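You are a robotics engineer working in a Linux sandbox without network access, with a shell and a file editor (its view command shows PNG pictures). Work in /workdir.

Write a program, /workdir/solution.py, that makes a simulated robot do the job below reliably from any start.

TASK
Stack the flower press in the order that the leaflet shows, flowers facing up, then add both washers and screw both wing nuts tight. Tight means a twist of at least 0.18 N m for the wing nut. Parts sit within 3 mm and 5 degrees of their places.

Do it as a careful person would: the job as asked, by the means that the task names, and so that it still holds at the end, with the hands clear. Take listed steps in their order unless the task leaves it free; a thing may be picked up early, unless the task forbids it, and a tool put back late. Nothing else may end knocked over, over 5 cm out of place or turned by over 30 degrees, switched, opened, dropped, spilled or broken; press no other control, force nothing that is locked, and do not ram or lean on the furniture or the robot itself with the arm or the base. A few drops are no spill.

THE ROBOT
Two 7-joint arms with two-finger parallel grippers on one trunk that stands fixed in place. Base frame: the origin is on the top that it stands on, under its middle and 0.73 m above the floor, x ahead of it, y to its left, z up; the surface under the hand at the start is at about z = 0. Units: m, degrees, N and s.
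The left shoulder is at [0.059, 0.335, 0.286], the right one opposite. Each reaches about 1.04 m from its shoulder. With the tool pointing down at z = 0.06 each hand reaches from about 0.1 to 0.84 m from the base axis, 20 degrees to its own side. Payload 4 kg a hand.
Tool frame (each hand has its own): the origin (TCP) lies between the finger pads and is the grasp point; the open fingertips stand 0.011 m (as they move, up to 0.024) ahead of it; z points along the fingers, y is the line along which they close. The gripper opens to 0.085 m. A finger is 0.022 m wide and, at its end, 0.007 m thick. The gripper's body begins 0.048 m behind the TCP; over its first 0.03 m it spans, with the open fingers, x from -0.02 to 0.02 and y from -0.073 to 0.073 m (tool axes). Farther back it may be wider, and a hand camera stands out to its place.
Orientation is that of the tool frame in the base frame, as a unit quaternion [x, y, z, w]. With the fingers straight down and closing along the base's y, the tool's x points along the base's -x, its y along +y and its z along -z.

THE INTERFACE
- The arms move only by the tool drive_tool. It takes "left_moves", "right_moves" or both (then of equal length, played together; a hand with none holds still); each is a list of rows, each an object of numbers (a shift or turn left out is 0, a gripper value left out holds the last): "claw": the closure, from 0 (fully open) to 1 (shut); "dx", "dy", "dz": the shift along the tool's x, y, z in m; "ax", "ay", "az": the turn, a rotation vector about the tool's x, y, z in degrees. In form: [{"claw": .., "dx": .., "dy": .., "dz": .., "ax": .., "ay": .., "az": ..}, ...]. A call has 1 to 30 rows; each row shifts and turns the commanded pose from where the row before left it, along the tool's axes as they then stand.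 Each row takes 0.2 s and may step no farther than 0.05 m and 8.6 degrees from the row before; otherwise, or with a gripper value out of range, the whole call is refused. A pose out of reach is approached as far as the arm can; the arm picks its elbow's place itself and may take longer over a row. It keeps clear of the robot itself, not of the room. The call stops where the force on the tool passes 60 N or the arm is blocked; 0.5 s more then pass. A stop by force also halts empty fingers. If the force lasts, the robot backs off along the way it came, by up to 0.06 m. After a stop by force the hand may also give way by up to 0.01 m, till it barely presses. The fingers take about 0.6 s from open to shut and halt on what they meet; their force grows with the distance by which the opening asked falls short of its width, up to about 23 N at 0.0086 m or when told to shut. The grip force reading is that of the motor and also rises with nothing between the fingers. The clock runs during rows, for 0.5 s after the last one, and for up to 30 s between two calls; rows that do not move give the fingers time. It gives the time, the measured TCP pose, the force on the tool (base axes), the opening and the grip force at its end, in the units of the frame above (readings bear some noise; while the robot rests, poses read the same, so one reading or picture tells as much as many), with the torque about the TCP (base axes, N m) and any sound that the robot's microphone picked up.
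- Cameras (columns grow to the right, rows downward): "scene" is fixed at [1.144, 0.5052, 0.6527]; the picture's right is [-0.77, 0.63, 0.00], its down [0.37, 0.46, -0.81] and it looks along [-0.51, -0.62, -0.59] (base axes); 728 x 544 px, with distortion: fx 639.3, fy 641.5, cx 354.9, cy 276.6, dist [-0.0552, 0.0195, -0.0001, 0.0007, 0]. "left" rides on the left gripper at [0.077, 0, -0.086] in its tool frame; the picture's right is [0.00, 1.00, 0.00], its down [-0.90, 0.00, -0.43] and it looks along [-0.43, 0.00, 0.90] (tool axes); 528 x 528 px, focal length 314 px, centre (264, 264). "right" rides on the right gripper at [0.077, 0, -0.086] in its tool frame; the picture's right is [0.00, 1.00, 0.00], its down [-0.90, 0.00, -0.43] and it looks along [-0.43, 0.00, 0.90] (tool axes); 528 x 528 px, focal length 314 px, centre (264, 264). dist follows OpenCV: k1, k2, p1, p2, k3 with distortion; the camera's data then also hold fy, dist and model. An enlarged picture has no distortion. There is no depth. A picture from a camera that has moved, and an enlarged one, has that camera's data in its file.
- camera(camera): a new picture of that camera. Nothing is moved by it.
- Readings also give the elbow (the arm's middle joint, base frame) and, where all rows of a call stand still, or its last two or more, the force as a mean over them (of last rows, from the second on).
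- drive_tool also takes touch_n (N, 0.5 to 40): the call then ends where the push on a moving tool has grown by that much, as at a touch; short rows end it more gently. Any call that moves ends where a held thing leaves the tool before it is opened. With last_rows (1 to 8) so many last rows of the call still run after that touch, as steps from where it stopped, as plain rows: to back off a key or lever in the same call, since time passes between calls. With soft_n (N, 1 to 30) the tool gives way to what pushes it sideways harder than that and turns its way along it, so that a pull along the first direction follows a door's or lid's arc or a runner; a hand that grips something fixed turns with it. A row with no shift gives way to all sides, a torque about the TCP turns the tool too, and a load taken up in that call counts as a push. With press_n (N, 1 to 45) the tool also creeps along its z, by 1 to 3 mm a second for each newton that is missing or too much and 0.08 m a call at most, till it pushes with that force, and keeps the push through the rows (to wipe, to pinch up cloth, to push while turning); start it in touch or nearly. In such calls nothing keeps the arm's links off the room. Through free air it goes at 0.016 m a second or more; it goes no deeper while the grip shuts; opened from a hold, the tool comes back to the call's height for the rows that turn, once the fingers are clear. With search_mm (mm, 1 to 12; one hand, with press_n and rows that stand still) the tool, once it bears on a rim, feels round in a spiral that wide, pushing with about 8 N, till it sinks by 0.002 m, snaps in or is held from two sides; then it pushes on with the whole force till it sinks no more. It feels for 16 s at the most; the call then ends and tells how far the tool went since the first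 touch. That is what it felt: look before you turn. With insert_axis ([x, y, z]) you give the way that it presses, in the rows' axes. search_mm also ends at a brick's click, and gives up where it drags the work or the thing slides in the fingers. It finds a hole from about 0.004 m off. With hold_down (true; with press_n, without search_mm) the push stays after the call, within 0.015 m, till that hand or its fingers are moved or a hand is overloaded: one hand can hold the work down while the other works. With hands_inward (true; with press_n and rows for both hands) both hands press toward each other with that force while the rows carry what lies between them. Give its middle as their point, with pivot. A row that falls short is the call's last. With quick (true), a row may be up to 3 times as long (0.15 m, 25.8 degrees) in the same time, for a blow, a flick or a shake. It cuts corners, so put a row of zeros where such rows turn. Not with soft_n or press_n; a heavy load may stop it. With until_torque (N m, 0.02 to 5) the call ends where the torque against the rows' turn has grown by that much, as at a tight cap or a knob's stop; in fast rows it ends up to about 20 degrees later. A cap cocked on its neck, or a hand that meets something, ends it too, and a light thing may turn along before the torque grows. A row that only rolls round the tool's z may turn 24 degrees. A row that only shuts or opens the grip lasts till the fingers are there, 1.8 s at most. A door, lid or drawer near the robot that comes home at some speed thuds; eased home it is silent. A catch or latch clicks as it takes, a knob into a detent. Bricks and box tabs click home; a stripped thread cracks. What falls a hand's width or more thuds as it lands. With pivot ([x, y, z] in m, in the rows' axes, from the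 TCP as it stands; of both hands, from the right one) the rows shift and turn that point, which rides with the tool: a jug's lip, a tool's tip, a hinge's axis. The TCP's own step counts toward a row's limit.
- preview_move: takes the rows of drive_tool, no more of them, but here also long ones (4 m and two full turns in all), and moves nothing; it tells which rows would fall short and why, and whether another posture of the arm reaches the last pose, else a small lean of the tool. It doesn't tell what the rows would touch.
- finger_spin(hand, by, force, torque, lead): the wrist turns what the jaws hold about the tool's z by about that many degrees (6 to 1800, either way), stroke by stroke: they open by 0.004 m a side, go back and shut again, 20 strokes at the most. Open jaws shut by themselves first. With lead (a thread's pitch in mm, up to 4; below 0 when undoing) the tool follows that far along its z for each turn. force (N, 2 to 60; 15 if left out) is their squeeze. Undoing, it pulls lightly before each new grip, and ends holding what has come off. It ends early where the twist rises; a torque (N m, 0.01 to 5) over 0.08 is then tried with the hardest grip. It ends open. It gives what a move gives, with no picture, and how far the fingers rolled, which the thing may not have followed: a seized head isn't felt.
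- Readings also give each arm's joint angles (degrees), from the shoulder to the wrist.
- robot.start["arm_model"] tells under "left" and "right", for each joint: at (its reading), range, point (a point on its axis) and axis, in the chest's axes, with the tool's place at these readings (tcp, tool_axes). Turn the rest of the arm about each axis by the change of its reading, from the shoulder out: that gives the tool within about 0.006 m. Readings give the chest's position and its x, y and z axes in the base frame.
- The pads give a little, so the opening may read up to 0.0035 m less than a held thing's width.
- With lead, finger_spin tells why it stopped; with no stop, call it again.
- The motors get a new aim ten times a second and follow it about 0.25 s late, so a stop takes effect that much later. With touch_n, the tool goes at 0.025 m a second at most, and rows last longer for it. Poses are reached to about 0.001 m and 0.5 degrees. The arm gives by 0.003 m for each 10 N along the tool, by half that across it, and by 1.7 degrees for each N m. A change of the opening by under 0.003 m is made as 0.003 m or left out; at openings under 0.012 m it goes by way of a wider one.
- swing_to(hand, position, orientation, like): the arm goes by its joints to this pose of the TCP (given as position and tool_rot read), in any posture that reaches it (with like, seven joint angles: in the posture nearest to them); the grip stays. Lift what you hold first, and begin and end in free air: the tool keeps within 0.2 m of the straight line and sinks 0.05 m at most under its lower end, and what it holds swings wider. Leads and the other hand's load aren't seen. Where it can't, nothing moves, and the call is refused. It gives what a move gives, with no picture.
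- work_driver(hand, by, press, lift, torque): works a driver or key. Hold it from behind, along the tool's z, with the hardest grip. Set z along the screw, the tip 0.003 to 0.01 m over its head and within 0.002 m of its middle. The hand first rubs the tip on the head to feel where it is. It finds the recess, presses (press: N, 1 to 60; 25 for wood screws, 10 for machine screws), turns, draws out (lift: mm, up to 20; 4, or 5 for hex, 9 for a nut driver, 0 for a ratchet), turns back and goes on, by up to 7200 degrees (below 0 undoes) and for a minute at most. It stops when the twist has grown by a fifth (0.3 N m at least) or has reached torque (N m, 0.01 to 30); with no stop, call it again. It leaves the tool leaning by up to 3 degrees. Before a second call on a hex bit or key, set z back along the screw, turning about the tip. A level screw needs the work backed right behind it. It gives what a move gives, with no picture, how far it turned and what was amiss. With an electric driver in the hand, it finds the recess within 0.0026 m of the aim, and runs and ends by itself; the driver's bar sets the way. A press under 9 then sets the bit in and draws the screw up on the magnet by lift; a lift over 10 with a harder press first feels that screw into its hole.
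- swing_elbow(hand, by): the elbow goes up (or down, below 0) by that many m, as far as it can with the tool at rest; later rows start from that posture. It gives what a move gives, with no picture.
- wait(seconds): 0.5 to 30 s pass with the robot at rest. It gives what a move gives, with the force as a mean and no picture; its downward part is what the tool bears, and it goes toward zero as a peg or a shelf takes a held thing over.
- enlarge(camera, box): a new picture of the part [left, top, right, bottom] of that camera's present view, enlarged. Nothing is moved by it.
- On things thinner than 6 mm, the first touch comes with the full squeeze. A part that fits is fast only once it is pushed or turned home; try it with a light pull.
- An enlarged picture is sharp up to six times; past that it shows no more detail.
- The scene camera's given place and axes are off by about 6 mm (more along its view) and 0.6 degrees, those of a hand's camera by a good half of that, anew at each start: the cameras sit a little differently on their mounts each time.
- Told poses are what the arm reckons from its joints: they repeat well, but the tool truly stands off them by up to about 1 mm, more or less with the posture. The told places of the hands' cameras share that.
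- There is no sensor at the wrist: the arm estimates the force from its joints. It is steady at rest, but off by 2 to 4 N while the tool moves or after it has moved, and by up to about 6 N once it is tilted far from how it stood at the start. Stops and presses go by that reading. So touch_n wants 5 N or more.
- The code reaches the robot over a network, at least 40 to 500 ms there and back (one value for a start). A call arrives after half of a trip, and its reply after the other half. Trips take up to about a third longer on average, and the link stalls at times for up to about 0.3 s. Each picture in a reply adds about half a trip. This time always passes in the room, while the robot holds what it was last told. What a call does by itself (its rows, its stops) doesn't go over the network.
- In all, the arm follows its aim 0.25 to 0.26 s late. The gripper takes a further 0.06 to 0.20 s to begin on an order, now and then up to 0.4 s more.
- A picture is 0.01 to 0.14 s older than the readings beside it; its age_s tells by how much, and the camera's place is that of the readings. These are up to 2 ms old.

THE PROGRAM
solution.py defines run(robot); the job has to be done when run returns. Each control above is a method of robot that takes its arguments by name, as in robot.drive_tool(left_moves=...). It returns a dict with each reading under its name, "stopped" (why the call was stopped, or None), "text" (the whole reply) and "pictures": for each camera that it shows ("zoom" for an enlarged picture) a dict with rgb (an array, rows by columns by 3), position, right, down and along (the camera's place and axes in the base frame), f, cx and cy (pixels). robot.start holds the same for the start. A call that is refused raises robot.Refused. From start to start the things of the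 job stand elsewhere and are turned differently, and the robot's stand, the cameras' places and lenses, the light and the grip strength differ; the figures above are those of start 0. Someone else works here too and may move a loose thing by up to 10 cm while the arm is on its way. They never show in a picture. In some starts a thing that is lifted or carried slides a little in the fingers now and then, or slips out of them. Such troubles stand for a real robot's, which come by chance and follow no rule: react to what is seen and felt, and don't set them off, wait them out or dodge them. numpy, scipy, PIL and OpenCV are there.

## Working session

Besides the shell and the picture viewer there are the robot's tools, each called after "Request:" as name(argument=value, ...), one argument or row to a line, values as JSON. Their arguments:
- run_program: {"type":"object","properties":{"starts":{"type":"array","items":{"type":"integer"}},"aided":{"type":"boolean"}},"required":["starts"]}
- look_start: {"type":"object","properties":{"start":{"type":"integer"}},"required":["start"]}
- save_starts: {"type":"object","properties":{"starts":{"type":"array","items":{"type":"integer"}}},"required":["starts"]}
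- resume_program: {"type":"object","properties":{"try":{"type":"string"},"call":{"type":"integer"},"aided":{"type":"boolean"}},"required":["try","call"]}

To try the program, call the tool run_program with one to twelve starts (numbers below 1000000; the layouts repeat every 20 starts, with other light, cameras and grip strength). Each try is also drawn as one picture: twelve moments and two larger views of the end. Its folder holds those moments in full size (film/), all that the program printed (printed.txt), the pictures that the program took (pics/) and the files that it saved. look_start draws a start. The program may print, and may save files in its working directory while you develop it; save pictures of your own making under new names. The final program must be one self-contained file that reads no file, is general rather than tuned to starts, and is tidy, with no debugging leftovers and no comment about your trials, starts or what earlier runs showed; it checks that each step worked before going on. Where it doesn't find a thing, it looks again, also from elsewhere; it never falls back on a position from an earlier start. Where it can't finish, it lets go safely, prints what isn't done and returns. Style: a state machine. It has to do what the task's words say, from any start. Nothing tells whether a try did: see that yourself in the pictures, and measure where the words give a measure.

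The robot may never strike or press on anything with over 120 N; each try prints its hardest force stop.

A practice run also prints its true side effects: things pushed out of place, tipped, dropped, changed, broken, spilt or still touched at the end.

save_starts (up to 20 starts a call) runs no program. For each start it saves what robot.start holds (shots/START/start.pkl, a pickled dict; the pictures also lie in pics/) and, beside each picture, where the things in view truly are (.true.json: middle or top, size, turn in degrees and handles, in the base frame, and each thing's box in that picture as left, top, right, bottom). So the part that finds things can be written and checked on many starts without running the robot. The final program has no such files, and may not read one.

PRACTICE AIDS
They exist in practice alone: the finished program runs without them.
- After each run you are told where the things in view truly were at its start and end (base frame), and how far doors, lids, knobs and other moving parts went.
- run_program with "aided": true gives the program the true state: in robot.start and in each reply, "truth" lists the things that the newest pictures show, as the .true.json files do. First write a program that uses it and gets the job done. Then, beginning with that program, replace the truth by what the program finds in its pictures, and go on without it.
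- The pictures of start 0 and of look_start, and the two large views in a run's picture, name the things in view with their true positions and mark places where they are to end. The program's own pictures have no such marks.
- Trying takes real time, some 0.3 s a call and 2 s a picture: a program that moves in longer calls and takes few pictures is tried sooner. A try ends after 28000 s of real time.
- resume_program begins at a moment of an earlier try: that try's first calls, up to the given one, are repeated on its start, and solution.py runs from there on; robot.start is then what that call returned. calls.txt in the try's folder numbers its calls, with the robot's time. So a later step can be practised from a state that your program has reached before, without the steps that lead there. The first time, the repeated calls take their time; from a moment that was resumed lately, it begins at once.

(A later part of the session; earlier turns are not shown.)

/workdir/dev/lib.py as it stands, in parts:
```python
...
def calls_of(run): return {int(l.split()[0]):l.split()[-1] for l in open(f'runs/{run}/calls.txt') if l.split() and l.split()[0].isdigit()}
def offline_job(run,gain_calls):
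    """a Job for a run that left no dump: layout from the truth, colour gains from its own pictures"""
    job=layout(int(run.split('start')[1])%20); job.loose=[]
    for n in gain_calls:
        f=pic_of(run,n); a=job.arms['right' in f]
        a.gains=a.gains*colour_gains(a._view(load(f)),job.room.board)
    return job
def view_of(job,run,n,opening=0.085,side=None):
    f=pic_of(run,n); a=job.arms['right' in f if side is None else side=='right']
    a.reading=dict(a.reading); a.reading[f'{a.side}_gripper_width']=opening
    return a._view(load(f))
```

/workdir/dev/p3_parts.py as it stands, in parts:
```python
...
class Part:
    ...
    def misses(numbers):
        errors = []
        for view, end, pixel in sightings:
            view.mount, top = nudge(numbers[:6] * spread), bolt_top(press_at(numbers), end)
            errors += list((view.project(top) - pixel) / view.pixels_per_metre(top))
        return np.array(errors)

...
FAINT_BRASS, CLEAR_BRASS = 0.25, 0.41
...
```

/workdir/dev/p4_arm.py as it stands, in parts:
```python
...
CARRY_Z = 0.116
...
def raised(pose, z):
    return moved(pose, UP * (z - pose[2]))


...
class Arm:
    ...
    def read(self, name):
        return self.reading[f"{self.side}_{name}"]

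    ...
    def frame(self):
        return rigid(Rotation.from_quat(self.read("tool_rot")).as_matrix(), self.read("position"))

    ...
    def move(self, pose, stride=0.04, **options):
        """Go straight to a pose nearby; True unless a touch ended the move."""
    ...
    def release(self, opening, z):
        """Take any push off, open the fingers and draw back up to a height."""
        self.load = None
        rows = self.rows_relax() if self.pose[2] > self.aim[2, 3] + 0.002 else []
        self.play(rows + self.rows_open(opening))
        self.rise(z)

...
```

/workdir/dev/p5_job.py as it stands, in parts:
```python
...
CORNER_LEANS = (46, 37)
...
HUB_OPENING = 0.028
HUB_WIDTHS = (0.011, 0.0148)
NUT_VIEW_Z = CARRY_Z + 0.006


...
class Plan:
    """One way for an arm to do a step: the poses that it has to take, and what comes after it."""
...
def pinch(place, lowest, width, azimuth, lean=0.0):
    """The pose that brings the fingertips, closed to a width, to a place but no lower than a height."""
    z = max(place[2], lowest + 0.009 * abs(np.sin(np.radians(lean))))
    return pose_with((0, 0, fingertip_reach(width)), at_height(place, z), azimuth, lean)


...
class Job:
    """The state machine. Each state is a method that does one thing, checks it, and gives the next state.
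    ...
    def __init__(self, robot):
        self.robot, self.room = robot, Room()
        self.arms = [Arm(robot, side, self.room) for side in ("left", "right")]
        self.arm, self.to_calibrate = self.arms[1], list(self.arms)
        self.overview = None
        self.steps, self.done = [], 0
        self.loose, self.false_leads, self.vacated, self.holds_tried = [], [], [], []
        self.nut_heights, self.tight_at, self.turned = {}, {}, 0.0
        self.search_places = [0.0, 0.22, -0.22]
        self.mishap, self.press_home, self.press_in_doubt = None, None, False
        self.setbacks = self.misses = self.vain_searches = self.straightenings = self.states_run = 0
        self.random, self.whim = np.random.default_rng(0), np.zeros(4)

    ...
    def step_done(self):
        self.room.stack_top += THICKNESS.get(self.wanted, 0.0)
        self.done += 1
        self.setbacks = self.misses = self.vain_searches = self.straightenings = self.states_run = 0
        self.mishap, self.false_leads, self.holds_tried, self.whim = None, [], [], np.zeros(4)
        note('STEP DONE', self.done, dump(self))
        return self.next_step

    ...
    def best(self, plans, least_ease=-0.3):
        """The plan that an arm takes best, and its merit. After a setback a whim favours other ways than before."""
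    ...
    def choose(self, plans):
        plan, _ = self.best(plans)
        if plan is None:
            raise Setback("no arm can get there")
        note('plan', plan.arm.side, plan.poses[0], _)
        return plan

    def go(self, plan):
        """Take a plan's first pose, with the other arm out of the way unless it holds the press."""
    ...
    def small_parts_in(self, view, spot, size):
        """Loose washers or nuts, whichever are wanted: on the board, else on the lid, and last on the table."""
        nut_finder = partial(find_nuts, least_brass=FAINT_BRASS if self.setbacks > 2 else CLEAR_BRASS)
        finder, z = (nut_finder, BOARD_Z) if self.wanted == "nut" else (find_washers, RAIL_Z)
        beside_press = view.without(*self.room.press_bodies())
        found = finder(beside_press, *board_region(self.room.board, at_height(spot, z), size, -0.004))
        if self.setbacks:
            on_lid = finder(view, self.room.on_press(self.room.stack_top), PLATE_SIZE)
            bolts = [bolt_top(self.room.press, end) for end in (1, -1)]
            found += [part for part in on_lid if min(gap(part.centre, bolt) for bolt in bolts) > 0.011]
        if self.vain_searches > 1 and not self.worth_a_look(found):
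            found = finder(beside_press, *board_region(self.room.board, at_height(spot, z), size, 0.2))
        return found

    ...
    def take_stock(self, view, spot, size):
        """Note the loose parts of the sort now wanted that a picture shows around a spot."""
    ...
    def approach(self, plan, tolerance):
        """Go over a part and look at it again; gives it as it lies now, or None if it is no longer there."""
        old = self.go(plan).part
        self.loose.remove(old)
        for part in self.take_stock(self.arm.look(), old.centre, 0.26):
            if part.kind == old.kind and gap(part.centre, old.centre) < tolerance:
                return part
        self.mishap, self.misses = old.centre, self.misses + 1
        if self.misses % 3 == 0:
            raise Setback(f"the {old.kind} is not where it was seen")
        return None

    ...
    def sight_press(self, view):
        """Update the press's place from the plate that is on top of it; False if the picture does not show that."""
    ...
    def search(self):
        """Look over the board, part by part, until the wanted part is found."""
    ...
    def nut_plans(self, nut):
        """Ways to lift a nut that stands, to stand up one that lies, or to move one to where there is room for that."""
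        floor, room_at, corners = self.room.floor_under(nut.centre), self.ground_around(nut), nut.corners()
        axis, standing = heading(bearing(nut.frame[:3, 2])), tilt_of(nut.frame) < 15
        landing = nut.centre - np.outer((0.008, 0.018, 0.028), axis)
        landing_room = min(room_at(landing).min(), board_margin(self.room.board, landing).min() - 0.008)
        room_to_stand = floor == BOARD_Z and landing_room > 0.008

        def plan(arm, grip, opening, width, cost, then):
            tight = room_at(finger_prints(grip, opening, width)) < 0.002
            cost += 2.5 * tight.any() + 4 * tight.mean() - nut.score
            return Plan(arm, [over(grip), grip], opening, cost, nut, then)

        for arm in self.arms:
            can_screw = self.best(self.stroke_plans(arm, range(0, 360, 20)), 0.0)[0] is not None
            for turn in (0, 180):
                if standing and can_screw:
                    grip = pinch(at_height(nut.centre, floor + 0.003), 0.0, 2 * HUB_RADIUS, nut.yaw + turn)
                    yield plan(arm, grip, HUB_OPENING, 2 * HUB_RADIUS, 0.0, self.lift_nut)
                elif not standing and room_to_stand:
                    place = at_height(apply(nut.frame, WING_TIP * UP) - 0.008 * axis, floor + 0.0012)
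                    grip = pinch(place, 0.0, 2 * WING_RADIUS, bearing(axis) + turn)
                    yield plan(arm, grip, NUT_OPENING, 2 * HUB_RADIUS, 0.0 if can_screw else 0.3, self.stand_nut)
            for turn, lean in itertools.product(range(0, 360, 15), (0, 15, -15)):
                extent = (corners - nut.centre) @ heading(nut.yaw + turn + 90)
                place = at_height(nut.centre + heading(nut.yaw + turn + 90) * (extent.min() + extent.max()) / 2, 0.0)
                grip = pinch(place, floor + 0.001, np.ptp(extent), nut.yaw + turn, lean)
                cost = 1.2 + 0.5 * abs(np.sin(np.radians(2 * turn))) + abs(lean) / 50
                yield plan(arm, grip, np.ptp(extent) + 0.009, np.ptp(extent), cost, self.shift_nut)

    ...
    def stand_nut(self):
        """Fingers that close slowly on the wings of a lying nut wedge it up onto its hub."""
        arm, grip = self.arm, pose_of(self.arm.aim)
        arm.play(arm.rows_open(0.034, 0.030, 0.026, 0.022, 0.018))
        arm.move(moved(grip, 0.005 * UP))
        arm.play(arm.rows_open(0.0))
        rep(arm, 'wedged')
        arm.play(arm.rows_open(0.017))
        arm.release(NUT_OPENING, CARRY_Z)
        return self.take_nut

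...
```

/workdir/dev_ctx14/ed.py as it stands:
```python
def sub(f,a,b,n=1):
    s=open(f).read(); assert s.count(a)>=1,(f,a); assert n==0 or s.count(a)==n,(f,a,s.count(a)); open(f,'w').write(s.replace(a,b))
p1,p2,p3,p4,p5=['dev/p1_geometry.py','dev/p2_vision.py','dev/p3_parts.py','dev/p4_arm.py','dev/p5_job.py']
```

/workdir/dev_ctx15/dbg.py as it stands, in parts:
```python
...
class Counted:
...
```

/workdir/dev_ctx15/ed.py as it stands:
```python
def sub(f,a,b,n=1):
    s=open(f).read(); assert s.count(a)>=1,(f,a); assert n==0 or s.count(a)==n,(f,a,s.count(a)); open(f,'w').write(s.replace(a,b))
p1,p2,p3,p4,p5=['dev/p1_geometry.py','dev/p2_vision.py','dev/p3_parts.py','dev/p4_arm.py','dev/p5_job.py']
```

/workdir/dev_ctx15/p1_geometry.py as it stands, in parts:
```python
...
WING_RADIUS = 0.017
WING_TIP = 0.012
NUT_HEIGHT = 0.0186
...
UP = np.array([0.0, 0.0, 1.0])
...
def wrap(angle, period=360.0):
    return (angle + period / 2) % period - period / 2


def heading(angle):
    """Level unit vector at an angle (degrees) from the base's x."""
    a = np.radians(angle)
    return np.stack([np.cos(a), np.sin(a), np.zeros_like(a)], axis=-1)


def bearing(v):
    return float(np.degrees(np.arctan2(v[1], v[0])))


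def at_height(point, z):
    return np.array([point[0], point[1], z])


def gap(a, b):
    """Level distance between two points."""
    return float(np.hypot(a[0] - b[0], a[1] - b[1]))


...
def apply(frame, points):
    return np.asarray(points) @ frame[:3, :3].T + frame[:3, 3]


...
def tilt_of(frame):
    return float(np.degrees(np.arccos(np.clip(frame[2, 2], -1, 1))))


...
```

```bash
cd /workdir; cat > /tmp/nt.py <<'E'
import re,glob,sys,collections
R=collections.defaultdict(list)
for d in sorted(glob.glob('runs/%s_*'%sys.argv[1])):
    L=[l.strip() for l in open(d+'/printed.txt') if re.match(r'\s+(SEEN|NTRIAL)',l)]
    for p,a,b in zip(L,L[1:],L[2:]):
        if a.startswith('NTRIAL') and b.startswith('SEEN'):
            t=a.split(); t0=int(t[4]); t1=float(b.split('tilt')[1].split()[0])
            c0,c1=([float(x) for x in re.search(r'\[(.*?)\]',s).group(1).split()] for s in (p,b))
            dist=((c0[0]-c1[0])**2+(c0[1]-c1[1])**2)**.5
            R['W' if t0>105 else 'L',t[1],t[2]].append(('S' if t1<15 else 'L' if t1<105 else 'W')+'%.0f'%dist+('*' if '2001' in d else ''))
for k in sorted(R): print(k,sum(x[0]=='S' for x in R[k]),'/',len(R[k]),' '.join(R[k]))
E
python3 /tmp/nt.py 053; grep -hE "WTRIAL|^     bolt \[" runs/053_*/printed.txt | cut -c1-110 | awk '/WTRIAL/{printf "%s", $0; next}{print $0}' | grep WTRIAL| sed 's/  */ /g'; grep -h Setback runs/053_*/printed.txt
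```

```text
('L', '0', '3') 5 / 10 S21 L6* W35 S19 W34 S17 S18 W36 W35 S19
('L', '0', '8') 7 / 9 S17 S18 S24 S24 L6 S15 S18 S21 L5
('L', '12', '3') 8 / 8 S18 S17* S16 S14 S16 S18 S16 S15
('L', '12', '8') 9 / 9 S17 S14* S16 S13 S15 S18 S15 S18 S12
('L', '24', '3') 8 / 11 S18 S12 S11* S26 S9 S10 S24 L5 S12 L15 L16
('L', '24', '8') 11 / 13 S6 S11 L12* S4* S11* S6 S9 S8 S7 S10 S5 S5 W8
('W', '0', '3') 0 / 10 W1 W1* W1* W1 L6 L4 W1 L3 L3 L4
('W', '0', '8') 1 / 10 L1 W1 W2 W1* S20* L3 W1 L2 L5 L4
('W', '12', '3') 0 / 11 L3 L2 W2* L4* L4 L3 L1 L3 L3 L4 L4
('W', '12', '8') 0 / 12 L5 L3 L5* L2* W1 L3 L3 L4 L3 L2 L4 L3
('W', '24', '3') 0 / 9 W6 W1* W1* L5 L7 L7 L4 L4 L5
('W', '24', '8') 0 / 7 L6 L8 L3 L7 L3 L3 L8
 WTRIAL [ 0.465 -0.651 0. ] first 7.782 wriggled 0 end 7.782 [2.8, -1.8, 2.5] bolt [ 0.57 -0.065]
 WTRIAL [-0.429 1.013 0. ] first 0.385 wriggled 1.785 end 8.085 [0.6, 0.3, 1.8] bolt [-0.771 0.928]
 WTRIAL [1.395 0.119 0. ] first 8.338 wriggled 0 end 8.338 [1.2, -1.3, 1.4] bolt [-0.083 -0.293]
 WTRIAL [1.059 0.296 0. ] first 8.245 wriggled 0 end 8.245 [-0.2, -0.8, 2.6] bolt [-0.149 0.108]
 WTRIAL [-0.785 -0.152 0. ] first 7.863 wriggled 0 end 7.863 [0.1, 0.4, 0.0] bolt [-0.509 0.331]
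 WTRIAL [ 0.41 -1.021 0. ] first 2.211 wriggled 4.311 end 7.611 [1.2, 0.3, 0.3] bolt [ 0.793 -0.933]
 WTRIAL [-1.328 0.443 0. ] first 1.999 wriggled 3.699 end 8.099 [1.3, -0.1, -1.0] bolt [-1.228 -0.3 ]
 WTRIAL [ 1.063 -0.282 0. ] first 1.864 wriggled 2.464 end 7.764 [-0.2, 0.2, -0.2] bolt [ 0.696 -1.369]
 WTRIAL [-0.267 0.754 0. ] first 8.11 wriggled 0 end 8.11 [-0.9, 0.7, 0.5] bolt [-0.147 0.234]
 WTRIAL [0.821 0.732 0. ] first 2.357 wriggled 4.957 end 8.457 [-1.5, -1.6, -0.8] bolt [0.786 0.718]
 WTRIAL [-1.228 -0.672 0. ] first 0.369 wriggled 2.269 end 8.569 [-1.1, 0.9, 0.0] bolt [-1.976 -1.037]
 WTRIAL [ 0.683 -0.862 0. ] first 8.043 wriggled 0 end 8.043 [-1.6, -0.2, 0.5] bolt [ 0.082 -0.036]
 WTRIAL [-0.632 -0.491 0. ] first 8.3 wriggled 0 end 8.3 [-0.7, -2.5, -0.8] bolt [-0.986 0.208]
 WTRIAL [-1.052 -0.32 0. ] first 8.064 wriggled 0 end 8.064 [0.3, 0.2, 0.9] bolt [-1.073 -0.744]
 WTRIAL [-1.392 0.147 0. ] first 0.962 wriggled 2.962 end 8.162 [1.7, -0.6, 0.0] bolt [-2.013 -0.54 ]
 WTRIAL [ 1.06 -0.295 0. ] first 7.842 wriggled 0 end 7.842 [1.7, -1.3, -1.4] bolt [ 0.174 -0.062]
 WTRIAL [ 0.266 -0.755 0. ] first 2.427 wriggled 4.627 end 8.027 [0.7, -1.3, 2.5] bolt [ 0.906 -1. ]
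 WTRIAL [-0.776 0.78 0. ] first 7.789 wriggled 0 end 7.789 [0.5, -0.9, 0.8] bolt [-0.608 0.674]
 WTRIAL [-1.358 0.339 0. ] first 7.949 wriggled 0 end 7.949 [0.5, -0.8, 0.0] bolt [-1.319 0.356]
 WTRIAL [1.093 0.12 0. ] first 7.962 wriggled 0 end 7.962 [1.6, -1.2, 0.6] bolt [ 0.37 -0.233]
 WTRIAL [0.474 0.644 0. ] first 8.282 wriggled 0 end 8.282 [-0.6, -0.3, 0.7] bolt [0.245 0.288]
 WTRIAL [1.08 0.211 0. ] first 2.487 wriggled 4.687 end 8.387 [-0.2, -0.2, -0.2] bolt [ 1.65 -0.433]
 WTRIAL [0.952 1.026 0. ] first 2.683 wriggled 4.883 end 8.183 [-0.5, -1.2, 1.7] bolt [1.643 0.866]
 WTRIAL [-1.087 -0.17 0. ] first 7.656 wriggled 0 end 7.656 [1.2, -0.9, 1.0] bolt [-2.006 -0.196]
 WTRIAL [-0.799 -0.029 0. ] first 7.922 wriggled 0 end 7.922 [-0.2, 0.7, 1.6] bolt [-0.421 -0.053]
 WTRIAL [ 0.895 -0.639 0. ] first 1.042 wriggled 3.442 end 8.042 [-1.1, 0.9, 2.0] bolt [ 1.471 -1.334]
 WTRIAL [ 0.201 -1.386 0. ] first 2.259 wriggled 4.459 end 7.959 [0.2, 0.3, 0.1] bolt [-0.401 -1.529]
 WTRIAL [-1.098 0.066 0. ] first 1.971 wriggled 4.371 end 8.471 [-1.9, -0.3, 0.5] bolt [-0.638 -0.112]
 WTRIAL [-0.483 -0.638 0. ] first 8.283 wriggled 0 end 8.283 [0.6, -0.1, -0.2] bolt [-0.678 -0.112]
 WTRIAL [0.091 1.096 0. ] first 8.937 wriggled 0 end 8.937 [0.8, -0.4, -2.1] bolt [0.136 1.671]
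 WTRIAL [ 0.377 -1.348 0. ] first 2.479 wriggled 4.479 end 7.779 [0.2, 0.8, 0.4] bolt [ 1.402 -0.974]
 WTRIAL [-1.099 0.048 0. ] first 7.697 wriggled 0 end 7.697 [1.3, -0.3, 0.1] bolt [-0.391 0.675]
```

```bash
cd /workdir; cat > /tmp/e.py <<'E'
exec(open('dev/ed.py').read())
sub(p5,'''        axis, standing = heading(bearing(nut.frame[:3, 2])), tilt_of(nut.frame) < 15
        landing = nut.centre - np.outer((0.008, 0.018, 0.028), axis)
''','''        standing, raised_wing = tilt_of(nut.frame) < 15, nut.frame[:3, 0] * np.copysign(1.0, nut.frame[2, 0])
        footward = bearing(-nut.frame[:3, 2]) + np.copysign(WEDGE_SKEW, np.cross(raised_wing, nut.frame[:3, 2])[2])
        landing = nut.centre + np.outer((0.008, 0.018, 0.026), heading(footward))
''')
sub(p5,'''                    place = at_height(apply(nut.frame, WING_TIP * UP) - 0.008 * axis, floor + 0.0012)
                    grip = pinch(place, 0.0, 2 * WING_RADIUS, bearing(axis) + turn)
''','''                    place = at_height(apply(nut.frame, WING_TIP * UP) + 0.007 * heading(footward), floor + 0.0012)
                    grip = pinch(place, 0.0, 2 * WING_RADIUS, footward + turn)
''')
sub(p5,'HUB_WIDTHS = (0.011, 0.0148)\n','HUB_WIDTHS = (0.011, 0.0148)\nWEDGE_SKEW = 13.0\n')
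sub(p5,'''        """Fingers that close slowly on the wings of a lying nut wedge it up onto its hub."""''','''        """Fingers that close slowly and a little askew on the wings of a lying nut wedge it up onto its hub."""''')
E
python3 /tmp/e.py; cat > /tmp/t.py <<'E'
exec(open('dev/lib.py').read())
run=os.path.basename(glob.glob('runs/052_start2001*')[0])
C=calls_of(run); cams=[n for n in C if C[n]=='camera']
job=offline_job(run,cams[1:8])
job.done=13; job.room.stack_top=0.064; job.room.post_radius,job.room.post_top=WING_RADIUS,job.seat+NUT_HEIGHT
for a in job.arms: a.mount=np.eye(4)
v=view_of(job,run,709); print(job.sight_press(v))
for sb,vs in((0,0),(3,0),(3,2)):
  job.setbacks,job.vain_searches=sb,vs
  for n in (646,698,709,728,759):
    v=view_of(job,run,n); job.loose=[]
    print(sb,vs,n,end=' '); f=job.take_stock(v,v.tool[:3,3],0.5 if v.tool[2,3]>0.2 else 0.26)
    if f and n==709:
        p,m=job.best([pl for part in f for pl in job.nut_plans(part)]); print('   best',p.arm.side,p.poses[1],p.then.__name__,p.cost,m)
E
python3 /tmp/t.py
```

```text
Traceback (most recent call last):
  File "/tmp/t.py", line 1, in <module>
    exec(open('dev/lib.py').read())
    ~~~~^^^^^^^^^^^^^^^^^^^^^^^^^^^
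  File "<string>", line 3, in <module>
  File "/workdir/dev/p1_geometry.py", line 16, in <module>
    from scipy.optimize import least_squares
  File "scipy/linalg/_cythonized_array_utils.pyx", line 11, in init scipy.linalg._cythonized_array_utils
  File "/tmp/nt.py", line 3, in <module>
    for d in sorted(glob.glob('runs/%s_*'%sys.argv[1])):
                                          ~~~~~~~~^^^
IndexError: list index out of range
```

```bash
cd /workdir; mv /tmp/nt.py /tmp/nuttrials.py; rm -rf /tmp/__pycache__/nt.*; python3 /tmp/t.py 2>&1 | tail -30 | cut -c1-250
```

```text
     press [0.552 0.053 0.062] 135.622
True
0 0 646      stock nut 429,97,14.7 y106 t90 s0.63
0 0 698      stock 
0 0 709      stock nut 455,87,15.2 y10 t119 s0.55
   best right [  0.4544   0.0885   0.0326 190.       0.    ] shift_nut 0.6535064697265627 -0.03147116786685822
0 0 728      stock nut 502,197,17.0 y48 t0 s0.40
0 0 759      stock 
3 0 646      stock nut 429,97,14.7 y106 t90 s0.63 | nut 492,191,17.0 y48 t0 s0.50 | nut 659,115,17.0 y48 t0 s0.56 | nut 752,-57,15.2 y42 t119 s0.57
3 0 698      stock 
3 0 709      stock nut 454,87,15.2 y10 t119 s0.54
   best right [  0.4541   0.0885   0.0326 190.       0.    ] shift_nut 0.6554600119590761 -0.01309689046187501
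3 0 728      stock nut 502,197,17.0 y48 t0 s0.41 | nut 493,318,17.0 y40 t0 s0.51
3 0 759      stock nut 680,6,17.0 y40 t0 s0.55
3 2 646      stock nut 429,97,14.7 y106 t90 s0.63 | nut 492,191,17.0 y48 t0 s0.50 | nut 659,115,17.0 y48 t0 s0.56 | nut 752,-57,15.2 y42 t119 s0.57
3 2 698      stock 
3 2 709      stock nut 454,87,15.2 y10 t119 s0.54
   best right [  0.4541   0.0885   0.0326 190.       0.    ] shift_nut 0.6554600119590761 -0.01309689046187501
3 2 728      stock nut 502,197,17.0 y48 t0 s0.41 | nut 493,318,17.0 y40 t0 s0.51
3 2 759      stock nut 680,6,17.0 y40 t0 s0.55
```

```bash
cd /workdir; cat > /tmp/e.py <<'E'
exec(open('dev/ed.py').read())
sub(p5,'FAINT_BRASS if self.setbacks > 2 else CLEAR_BRASS','FAINT_BRASS if self.vain_searches % 2 else CLEAR_BRASS')
sub(p5,'self.setbacks = self.misses = self.vain_searches','self.setbacks = self.vain_searches',2)
sub(p5,'''        self.loose, self.false_leads, self.vacated, self.holds_tried = [], [], [], []
''','''        self.loose, self.vacated, self.misses, self.false_leads, self.holds_tried = [], [], [], [], []
''')
sub(p5,'''        self.mishap, self.false_leads, self.holds_tried, self.whim = None, [], [], np.zeros(4)
''','''        self.mishap, self.misses, self.false_leads, self.holds_tried, self.whim = None, [], [], [], np.zeros(4)
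''')
sub(p5,'''        self.mishap, self.misses = old.centre, self.misses + 1
        if self.misses % 3 == 0:
''','''        if any(gap(old.centre, miss) < 0.02 for miss in self.misses):
            self.false_leads.append(old.centre)
        self.mishap = old.centre
        self.misses.append(old.centre)
        if len(self.misses) % 3 == 0:
''')
E
python3 /tmp/e.py; cat > dev/e11.py <<'E'
class Exp(Job):
    def plan_steps(self, order): self.steps=[("washer",1),("washer",-1),("nut",1),("nut",-1)]
    def check_washer(self): return self.step_done() if getattr(self,'threaded',-1)==self.done else self.search
    def thread_washer(self):
        r=Job.thread_washer(self); self.threaded=self.done; return r
    def washer_plans(self,washer):
        rail=bearing(self.room.board[:3,1])
        for p in Job.washer_plans(self,washer):
            g=p.poses[1]
            if g[4] in CORNER_LEANS and (self.done==1 or abs(wrap(g[3]+90-rail,180))<16): p.cost-=4
            yield p
    def start_nut(self):
        arm=self.arm
        plans=[Plan(arm,[raised(p,CARRY_Z),p],0.03) for x in (-0.3,-0.2,-0.1,0,0.1,0.2,0.3) for y in (-0.2,) for az in range(0,360,45) for l in (0,25) for p in [np.array([*apply(self.room.board,(x,y,0))[:2],0.035,az,l])]]
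        plan=self.go(self.choose(plans)); arm.move(plan.poses[1],touch_n=6); arm.release(0.03,CARRY_Z)
        return self.step_done()
def run(robot):
    job=Exp(Counted(robot)); job.run(job.next_step); print('\n'*0)
E
./build.sh dev/dbg.py dev/e11.py
```

```text
(no output)
```

Request:
run_program(
  starts=[2001,2018,2002,2019],
  aided=true,
)

```text
start 2001: the program ran to its end; ended at 506 s after 259 calls; force stops 0; side effects: press nut on the floor; press nut on the floor; picture: runs/054_start2001/film.png
truly, at the start (base frame, m): press base middle [0.548, 0.053, 0.041], turned 135.0 degrees; cardboard spacer middle [0.829, -0.048, 0.017], turned 133.0 degrees; fern blotter middle [0.387, 0.274, 0.016], turned 136.0 degrees; cardboard spacer middle [0.327, 0.214, 0.017], turned 134.0 degrees; poppy blotter middle [0.769, -0.108, 0.016], turned 133.0 degrees; cardboard spacer middle [0.709, -0.168, 0.017], turned 136.0 degrees; marigold blotter middle [0.267, 0.154, 0.016], turned 134.0 degrees; cardboard spacer middle [0.447, 0.334, 0.017], turned 133.0 degrees; lavender blotter middle [0.649, -0.228, 0.016], turned 136.0 degrees; cardboard spacer middle [0.638, 0.143, 0.017], turned 134.0 degrees; press lid middle [0.46, -0.015, 0.021], turned 134.0 degrees; washer middle [0.686, 0.0, 0.016], turned 135.0 degrees; washer middle [0.495, 0.191, 0.016], turned 135.0 degrees; wing nut middle [0.579, -0.119, 0.015], turned 120.0 degrees; wing nut middle [0.432, 0.098, 0.015], turned 96.0 degrees; flower press leaflet middle [0.314, -0.117, 0.133], turned 133.0 degrees
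truly, at the end (base frame, m): press base middle [0.562, 0.056, 0.041], turned 127.0 degrees; cardboard spacer middle [0.829, -0.048, 0.017], turned 133.0 degrees; fern blotter middle [0.387, 0.274, 0.016], turned 136.0 degrees; cardboard spacer middle [0.327, 0.214, 0.017], turned 134.0 degrees; poppy blotter middle [0.769, -0.108, 0.016], turned 133.0 degrees; cardboard spacer middle [0.709, -0.168, 0.017], turned 136.0 degrees; marigold blotter middle [0.267, 0.154, 0.016], turned 134.0 degrees; cardboard spacer middle [0.447, 0.334, 0.017], turned 133.0 degrees; lavender blotter middle [0.649, -0.228, 0.016], turned 136.0 degrees; cardboard spacer middle [0.638, 0.143, 0.017], turned 134.0 degrees; press lid middle [0.46, -0.015, 0.021], turned 134.0 degrees; washer middle [0.602, 0.002, 0.023], turned 64.0 degrees; washer middle [0.523, 0.108, 0.023], turned 103.0 degrees; wing nut middle [0.407, 0.105, -0.721], turned -21.0 degrees; wing nut middle [0.464, -0.011, -0.721], turned 45.0 degrees
85 117.488 -0.315 0.302
> take_nut ('nut', -1) t 417.7 n 221 cpu 35
     plan right [  0.227   0.196   0.116 128.      0.   ] -3.051
     q r [43, 60, -65, 78, 54, 75, 19] [-0.7  0.4  0.6] [-0.  -0.2 -0. ]
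     stock nut 258,189,15.2 y130 t119 s0.64 | nut 227,194,14.7 y-134 t90 s0.67
     nut [0.247 0.188 0.017] 17.997 125.991 -0.286 0.373
> take_nut ('nut', -1) t 426.6 n 224 cpu 41
     plan right [  0.227   0.194   0.116 136.      0.   ] -5.233
     q r [42, 60, -66, 79, 55, 76, 26] [-1.2 -0.1  0.3] [-0.1 -0.2  0.1]
     stock nut 230,187,14.7 y-134 t90 s0.66
     nut [0.245 0.207 0.015] 128.437 118.901 0.105 0.141
> search ('nut', -1) t 434.9 n 227 cpu 46
     plan right [ 0.667 -0.125  0.253 46.    12.   ] 0.558
     q r [-7, 51, -59, 57, 41, 78, 6] [-1.7  0.4 -2.7] [-0.2  0.   0. ]
     stock nut 577,-116,15.2 y106 t119 s0.62
> take_nut ('nut', -1) t 444.7 n 229 cpu 47
     plan right [ 0.573 -0.116  0.116  3.     0.   ] 1.306
     q r [0, 52, -46, 78, 38, 66, -47] [-0.6 -0.3  0.7] [-0.2  0.4  0.3]
     stock nut 577,-116,15.2 y114 t119 s0.69
     nut [ 0.577 -0.117  0.014] 120.568 89.903 -0.3 0.972
     plan right [ 0.574 -0.12   0.116 43.598  0.   ] 1.375
     q r [-4, 56, -54, 77, 45, 70, -10] [ 0.8 -0.  -0.3] [-0.  -0.1  0.1]
> stand_nut ('nut', -1) t 460.1 n 236 cpu 50
     stop r p [ 574.3 -120.4   37.3] [43.7 -0.3] err [ 0.2  0.3 -0.2] F [-0.5, 2.4, 1.1] w 0.0185 stopped in row 1 (right hand): the held thing left the tool; the commanded pose is now the 
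     wedged r p [ 574.3 -120.4   37.4] [43.7 -0.3] err [0.  0.  0.1] F [-0.5, 1.8, 1.1] w 0.0129  
> take_nut ('nut', -1) t 471.6 n 242 cpu 50
     plan right [ 0.574 -0.12   0.116 43.598  0.   ] 1.386
     q r [-4, 55, -54, 77, 45, 70, -10] [-0.2  0.1  0.1] [ 0.  -0.3 -0.1]
     stock nut 567,-127,17.0 y56 t0 s0.53
     nut [ 0.567 -0.127  0.017] 60.625 0.464 0.008 0.92
     plan right [ 0.567 -0.127  0.116 60.625  0.   ] 1.222
     q r [-6, 56, -57, 80, 47, 70, 5] [ 0.2  0.3 -0.1] [-0.2 -0.2  0. ]
> lift_nut ('nut', -1) t 484.8 n 251 cpu 52
     grasp r p [ 566.3 -127.8   35.1] [60.8  0.2] err [-0.5 -0.1  0.2] F [-1.7, 2.0, 1.1] w 0.0137  
> start_nut ('nut', -1) t 488.5 n 253 cpu 52
     plan right [ 0.612  0.278  0.116 45.    25.   ] 0.43
     q r [37, 72, -49, 35, 55, 60, -21] [-0.5 -0.3  0.7] [-0.3  0.1  0.1]
     STEP DONE 4 job257.pkl
> finish  t 498.8 n 257 cpu 52
     q r [-69, 21, -40, 74, 13, 90, -19] [1.5 1.2 1.2] [ 0.3 -0.1 -0.1]
The press is stacked and both wing nuts are tight.

start 2018: the program ran to its end; ended at 319 s after 175 calls; force stops 0; side effects: press nut on the floor; press nut on the floor; picture: runs/054_start2018/film.png
truly, at the start (base frame, m): press base middle [0.511, -0.064, 0.041], turned 46.0 degrees; cardboard spacer middle [0.758, -0.119, 0.017], turned 133.0 degrees; fern blotter middle [0.316, 0.203, 0.016], turned 136.0 degrees; cardboard spacer middle [0.256, 0.143, 0.017], turned 134.0 degrees; poppy blotter middle [0.698, -0.179, 0.016], turned 133.0 degrees; cardboard spacer middle [0.638, -0.239, 0.017], turned 136.0 degrees; marigold blotter middle [0.196, 0.083, 0.016], turned 134.0 degrees; cardboard spacer middle [0.377, 0.263, 0.017], turned 133.0 degrees; lavender blotter middle [0.578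, -0.299, 0.016], turned 136.0 degrees; cardboard spacer middle [0.567, 0.072, 0.017], turned 134.0 degrees; press lid middle [0.556, -0.264, 0.024], turned -49.0 degrees; washer middle [0.615, -0.071, 0.016], turned 135.0 degrees; washer middle [0.424, 0.12, 0.016], turned 135.0 degrees; wing nut middle [0.462, -0.184, 0.015], turned -62.0 degrees; wing nut middle [0.445, 0.053, 0.015], turned -10.0 degrees; blue project board middle [0.477, -0.018, 0.008], turned 135.0 degrees
truly, at the end (base frame, m): 
ake_nut ('nut', -1) t 241.3 n 137 cpu 53
     plan right [  0.156   0.099   0.116 134.      0.   ] -4.759
     q r [42, 45, -57, 103, 44, 58, 16] [-0.5 -0.3 -0.5] [-0.2 -0.1  0.2]
     stock 
> take_nut ('nut', -1) t 247.9 n 139 cpu 58
     plan right [  0.179   0.077   0.116 106.      0.   ] -5.111
     q r [40, 40, -51, 106, 38, 53, -3] [-0.7  0.5 -0.1] [-0.   0.2  0.2]
     stock nut 202,75,15.2 y-134 t119 s0.69
     nut [0.202 0.067 0.013] -6.233 114.853 0.53 0.275
> search ('nut', -1) t 253.6 n 142 cpu 64
     plan right [ 0.157  0.1    0.258 46.     0.   ] 0.685
     q r [50, 26, -41, 90, 17, 71, -48] [ 0.  -0.   0.2] [ 0.  -0.1  0.1]
     stock 
     plan right [ 0.638 -0.163  0.258 46.     0.   ] 0.7
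     q r [4, 47, -32, 50, 23, 88, 18] [-0.1  0.1  0.2] [ 0.2 -0.1 -0. ]
     stock nut 464,-186,15.2 y-54 t119 s0.61
> take_nut ('nut', -1) t 270.1 n 146 cpu 69
     plan right [ 0.464 -0.186  0.116 36.     0.   ] 0.111
     q r [-2, 34, -31, 106, 23, 47, -5] [-0.2 -0.4 -0.3] [-0.1  0.2 -0.1]
     stock nut 463,-187,15.2 y-54 t119 s0.66
     nut [ 0.462 -0.186  0.012] -62.203 90.603 -0.301 0.942
     plan right [ 0.465 -0.183  0.116 40.606  0.   ] 1.362
     q r [-2, 34, -32, 105, 24, 48, -1] [ 0.1 -0.1 -0.7] [-0.   0.1 -0. ]
> stand_nut ('nut', -1) t 280.9 n 153 cpu 73
     stop r p [ 466.2 -184.3   33.7] [40.5 -0.1] err [ 1.6 -1.   2.1] F [1.7, 0.7, 2.7] w 0.0128 stopped in row 5 (right hand): the held thing left the tool; the commanded pose is now the 
     wedged r p [ 464.6 -182.8   36.2] [40.5 -0.4] err [-0.   0.6 -0.4] F [-0.3, 1.5, 1.6] w 0.0128  
> take_nut ('nut', -1) t 289.3 n 159 cpu 73
     plan right [ 0.465 -0.183  0.116 40.606  0.   ] 1.363
     q r [-2, 34, -32, 104, 24, 48, -2] [ 0.1 -0.6  0.1] [ 0.1 -0.2  0.1]
     stock nut 474,-174,17.0 y48 t0 s0.40
     nut [ 0.474 -0.175  0.017] 54.319 0.664 0.008 0.832
     plan right [ 0.474 -0.175  0.116 54.319  0.   ] 1.102
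     q r [-3, 37, -35, 102, 27, 50, 10] [0.4 0.2 0.6] [ 0.1 -0.2  0. ]
> lift_nut ('nut', -1) t 298.0 n 166 cpu 76
     grasp r p [ 473.2 -174.7   34.5] [54.3  0.2] err [-0.5  0.5 -0.8] F [-0.4, 0.9, 0.8] w 0.0134  
> start_nut ('nut', -1) t 300.7 n 168 cpu 76
     plan right [ 0.547  0.203  0.116 45.    25.   ] 0.003
     q r [37, 52, -23, 70, 32, 38, -24] [ 0.7 -0.9  0.1] [ 0.1 -0.   0.2]
     STEP DONE 4 job172.pkl
> finish  t 309.2 n 172 cpu 76
     q r [-33, 17, 14, 76, -4, 88, -13] [ 0.9 -0.1  1.6] [-0.  -0.  -0.2]
The press is stacked and both wing nuts are tight.

start 2002: the program ran to its end; ended at 393 s after 222 calls; force stops 0; side effects: press nut on the floor; press nut on the floor; picture: runs/054_start2002/film.png
truly, at the start (base frame, m): press base middle [0.417, -0.176, 0.041], turned -165.0 degrees; cardboard spacer middle [0.603, -0.37, 0.017], turned 88.0 degrees; fern blotter middle [0.517, 0.17, 0.016], turned 92.0 degrees; cardboard spacer middle [0.433, 0.17, 0.017], turned 89.0 degrees; poppy blotter middle [0.518, -0.37, 0.016], turned 88.0 degrees; cardboard spacer middle [0.433, -0.37, 0.017], turned 91.0 degrees; marigold blotter middle [0.348, 0.17, 0.016], turned 89.0 degrees; cardboard spacer middle [0.602, 0.17, 0.017], turned 88.0 degrees; lavender blotter middle [0.348, -0.37, 0.016], turned 92.0 degrees; cardboard spacer middle [0.603, -0.1, 0.017], turned 89.0 degrees; press lid middle [0.356, -0.349, 0.024], turned -96.0 degrees; washer middle [0.535, -0.235, 0.016], turned 90.0 degrees; washer middle [0.535, 0.035, 0.016], turned 90.0 degrees; wing nut middle [0.48, -0.254, 0.015], turned -24.0 degrees; wing nut middle [0.473, 0.0, 0.015], turned 45.0 degrees; blue project board middle [0.475, -0.1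, 0.008], turned 90.0 degrees
truly, at the end (base frame, m): press base middle [0.417, -0.176, 0.041], turned -165.0 degrees; cardboard spacer middle [0.603, -0.37, 0.017], turned 88.0 degrees; fern blotter middle [0.518, 0.17, 0.016], turned 91.0 degrees; cardboard spacer middle [0.433, 0.17, 0.017], turned 89.0 degrees; poppy blotter middle [0.518, -0.37, 0.016], turned 88.0 degrees; cardboard spacer middle [0.433, -0.37, 0.017], turned 91.0 degrees; marigold blotter middle [0.348, 0.17, 0.016], turned 89.0 degrees; cardboard spacer middle [0.603, 0.17, 0.017], turned 88.0 degrees; lavender blotter middle [0.348, -0.37, 0.016], turned 91.0 degrees; cardboard spacer middle [0.603, -0.1, 0.017], turned 89.0 degrees; press lid middle [0.356, -0.349, 0.024], turned -96.0 degrees; washer middle [0.481, -0.159, 0.023], turned 101.0 degrees; washer middle [0.353, -0.193, 0.023], turned 57.0 degrees; wing nut middle [1.023, -0.426, -0.723], turned -152.0 degrees; wing nut middle [0.736, 0.002, -0.719], turned -132.0 degrees; yellow t-shirt middle [0.269, -0.597, 0.033], its own corners (two of the hem, then the upper outer ends) [[0.222, -0.581, 0.001], [0.287, -0.585, 0.001], [0.354, -0.58, 0.001], [0.205, -0.636, 0.001]], the middle of its top edge [0.313, -0.594, 0.04], 18% lying open
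 take_nut ('nut', -1) t 316.4 n 184 cpu 43
     plan left [  0.358   0.161   0.116 258.    -15.   ] -4.023
     q l [0, 43, -63, 115, 53, 69, 10] [0.6 0.1 0.1] [ 0.1 -0.2 -0. ]
     stock nut 355,164,15.2 y2 t119 s0.71
     nut [0.338 0.165 0.016] 111.971 119.945 -0.029 0.247
> take_nut ('nut', -1) t 324.7 n 187 cpu 48
     plan left [  0.373   0.195   0.116 225.     15.   ] -4.515
     q l [-35, 61, -84, 114, 50, 67, 66] [ 0.2 -0.  -0.7] [0.1 0.1 0.4]
     stock nut 364,200,15.2 y114 t119 s0.58
     nut [0.359 0.188 0.015] 28.002 120.635 -0.112 0.276
> search ('nut', -1) t 332.2 n 190 cpu 53
     plan right [  0.48   -0.31    0.258 360.      0.   ] 0.627
     q l [-84, 34, -78, 74, 33, 97, 43] [ 0.8 -0.1  0.3] [0.1 0.1 0.3]
     q r [12, 18, 13, 95, -4, 68, 2] [-0.8 -0.7  0.1] [0.1 0.  0. ]
     stock nut 479,-253,14.7 y-30 t90 s0.55
> take_nut ('nut', -1) t 344.6 n 193 cpu 54
     plan right [ 0.482 -0.25   0.116 47.     0.   ] 1.237
     q r [10, 30, 0, 106, 0, 44, 36] [-1.3 -0.8  0.5] [ 0.  -0.2 -0.1]
     stock nut 477,-252,15.2 y-30 t119 s0.66
     nut [ 0.477 -0.252  0.012] -25.312 90.653 0.295 0.905
     plan right [ 0.48  -0.25   0.116 51.89   0.   ] 1.36
     q r [10, 30, -2, 106, 1, 44, 40] [ 0.2 -0.   0.2] [ 0.1 -0.2  0.1]
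> stand_nut ('nut', -1) t 355.5 n 200 cpu 56
     stop r p [ 479.5 -249.4   32. ] [52.   0.2] err [-0.8  0.3  0. ] F [-2.2, 0.8, 0.9] w 0.0264 stopped in row 3 (right hand): the held thing left the tool; the commanded pose is now the 
     wedged r p [ 480.7 -250.    37.9] [52.   0.1] err [ 0.4 -0.2  0.9] F [-1.2, -0.5, 0.6] w 0.0128  
> take_nut ('nut', -1) t 363.4 n 206 cpu 56
     plan right [ 0.48  -0.25   0.116 51.89   0.   ] 1.361
     q r [9, 30, -3, 106, 2, 44, 40] [-0.   0.4  0.2] [ 0.1  0.1 -0.1]
     stock nut 487,-242,17.0 y32 t0 s0.47
     nut [ 0.488 -0.241  0.017] 29.973 0.819 0.002 0.931
     plan right [ 0.488 -0.241  0.116 29.973  0.   ] 1.164
     q r [14, 31, 3, 105, -2, 45, 20] [ 0.3 -0.3  0.7] [-0.2 -0.  -0.1]
> lift_nut ('nut', -1) t 372.7 n 213 cpu 58
     grasp r p [ 487.8 -241.2   35.1] [29.9 -0. ] err [ 0.1 -0.   0. ] F [-2.7, -0.7, 0.8] w 0.0136  
> start_nut ('nut', -1) t 375.9 n 215 cpu 58
     plan right [ 0.68  -0.39   0.116 45.     0.   ] 0.696
     q r [-6, 52, 0, 60, 0, 68, 51] [-0.1  0.7 -0.3] [ 0.2  0.  -0.1]
     STEP DONE 4 job219.pkl
> finish  t 384.8 n 219 cpu 58
     q r [-36, 16, 9, 76, -2, 88, 65] [ 1.5 -0.7  0.2] [-0.2 -0.2  0.1]
The press is stacked and both wing nuts are tight.

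start 2019: the program ran to its end; ended at 376 s after 185 calls; force stops 0; side effects: press nut on the floor; press nut on the floor; picture: runs/054_start2019/film.png
truly, at the start (base frame, m): press base middle [0.407, -0.018, 0.041], turned 135.0 degrees; cardboard spacer middle [0.688, -0.119, 0.017], turned 133.0 degrees; fern blotter middle [0.246, 0.203, 0.016], turned 136.0 degrees; cardboard spacer middle [0.186, 0.143, 0.017], turned 134.0 degrees; poppy blotter middle [0.628, -0.179, 0.016], turned 133.0 degrees; cardboard spacer middle [0.567, -0.239, 0.017], turned 136.0 degrees; marigold blotter middle [0.126, 0.083, 0.016], turned 134.0 degrees; cardboard spacer middle [0.306, 0.263, 0.017], turned 133.0 degrees; lavender blotter middle [0.507, -0.299, 0.016], turned 136.0 degrees; cardboard spacer middle [0.497, 0.072, 0.017], turned 134.0 degrees; press lid middle [0.329, -0.08, 0.021], turned -32.0 degrees; washer middle [0.544, -0.071, 0.016], turned 135.0 degrees; washer middle [0.354, 0.12, 0.016], turned 135.0 degrees; wing nut middle [0.462, -0.183, 0.015], turned 168.0 degrees; wing nut middle [0.407, 0.189, 0.015], turned 16.0 degrees; blue project board middle [0.407, -0.018, 0.008], turned 135.0 degrees
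truly, at the end (base frame, m): press base middle [0.407, -0.017, 0.041], turned 135.0 degrees; cardboard spacer middle [0.688, -0.119, 0.017], turned 133.0 degrees; fern blotter middle [0.246, 0.203, 0.016], turned 136.0 degrees; cardboard spacer middle [0.186, 0.143, 0.017], turned 134.0 degrees; poppy blotter middle [0.628, -0.179, 0.016], turned 133.0 degrees; cardboard spacer middle [0.567, -0.239, 0.017], turned 136.0 degrees; marigold blotter middle [0.126, 0.083, 0.016], turned 134.0 degrees; cardboard spacer middle [0.306, 0.263, 0.017], turned 133.0 degrees; lavender blotter middle [0.507, -0.299, 0.016], turned 136.0 degrees; cardboard spacer middle [0.497, 0.072, 0.017], turned 134.0 degrees; press lid middle [0.329, -0.08, 0.021], turned -32.0 degrees; washer middle [0.36, 0.029, 0.023], turned 120.0 degrees; washer middle [0.453, -0.065, 0.023], turned 133.0 degrees; wing nut middle [0.438, 0.316, -0.719], turned 102.0 degrees; wing nut middle [0.827, 0.468, -0.719], turned -5.0 degrees; yellow t-shirt middle [0.613, -0.515, 0.033], its own corners (two of the hem, then the upper outer ends) [[0.567, -0.537, 0.001], [0.617, -0.494, 0.001], [0.66, -0.442, 0.001], [0.594, -0.587, 0.001]], the middle of its top edge [0.641, -0.482, 0.04], 18% lying open
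  1.1 -0.3] [0.2 0.1 0. ]
     q r [49, 41, -53, 105, 40, 54, 12] [-0.   0.4 -0.7] [ 0.2 -0.1 -0.1]
     stock 
> search ('nut', -1) t 294.6 n 145 cpu 60
     plan right [ 0.111  0.092  0.258 44.     0.   ] 0.678
     q r [58, 22, -36, 93, 14, 69, -52] [0.2 0.1 0.4] [-0.   0.1 -0. ]
     stock nut 109,100,15.2 y-134 t119 s0.51
> take_nut ('nut', -1) t 302.1 n 147 cpu 64
     plan right [  0.109   0.1     0.116 136.      0.   ] -4.209
     q r [50, 42, -53, 104, 41, 56, 15] [-0.1 -0.3  0.5] [ 0.1 -0.  -0.1]
     stock nut 105,80,15.2 y-38 t119 s0.61
     nut [0.11  0.094 0.017] 53.353 1.274 0.011 0.221
> search ('nut', -1) t 310.3 n 150 cpu 71
     plan right [ 0.563 -0.173  0.258 44.     0.   ] 0.677
     q r [-2, 36, -36, 71, 21, 79, 11] [ 0.3 -1.3 -0.5] [ 0.1 -0.1 -0.3]
     stock nut 461,-182,14.7 y178 t90 s0.59
> take_nut ('nut', -1) t 321.2 n 152 cpu 72
     plan right [ 0.459 -0.186  0.116 75.     0.   ] 1.278
     q r [-8, 36, -41, 105, 30, 50, 27] [ 0.1  1.  -0.1] [0.2 0.1 0.1]
     stock nut 459,-182,15.2 y162 t119 s0.76
     nut [ 0.459 -0.183  0.014] 168.874 89.748 -0.309 0.923
     plan right [ 0.46  -0.187  0.116 91.956  0.   ] 1.46
     q r [-11, 38, -46, 105, 35, 51, 40] [-0.7  0.3  0.3] [0.1 0.1 0.2]
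> stand_nut ('nut', -1) t 335.3 n 161 cpu 75
     stop r p [ 460.9 -186.9   37.2] [92.1 -0.3] err [ 0.7 -0.6  0.1] F [0.1, -0.1, -0.6] w 0.0179 stopped in row 1 (right hand): the held thing left the tool; the commanded pose is now the 
     wedged r p [ 460.8 -186.7   37.1] [92.1 -0.3] err [-0.1  0.2 -0.1] F [-0.6, -0.2, -0.4] w 0.0127  
> take_nut ('nut', -1) t 343.6 n 167 cpu 75
     plan right [ 0.46  -0.187  0.116 91.956  0.   ] 1.464
     q r [-10, 38, -45, 106, 34, 51, 41] [ 0.1 -0.4  0.1] [-0.1 -0.1 -0.2]
     stock nut 461,-198,17.0 y112 t0 s0.49
     nut [ 0.461 -0.197  0.017] 113.068 1.168 0.012 0.948
     plan right [  0.461  -0.197   0.116 113.068   0.   ] 1.186
     q r [-15, 40, -50, 106, 38, 52, 59] [ 0.  -0.4  0. ] [-0.3  0.1  0.3]
> lift_nut ('nut', -1) t 354.1 n 176 cpu 77
     grasp r p [ 461.1 -197.4   34.9] [113.5   0.3] err [-0.4  0.3  0.1] F [0.5, 0.1, 1.9] w 0.0135  
> start_nut ('nut', -1) t 357.0 n 178 cpu 77
     plan right [ 0.415  0.268  0.116 45.    25.   ] 0.549
     q r [56, 48, -13, 76, 30, 35, -39] [-0.5 -1.3 -0.2] [-0.1  0.  -0.1]
     STEP DONE 4 job182.pkl
> finish  t 366.2 n 182 cpu 77
     q r [-22, 17, 29, 76, -8, 89, -19] [0.7 0.3 0.5] [-0.  -0.2 -0.4]
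The press is stacked and both wing nuts are tight.
```

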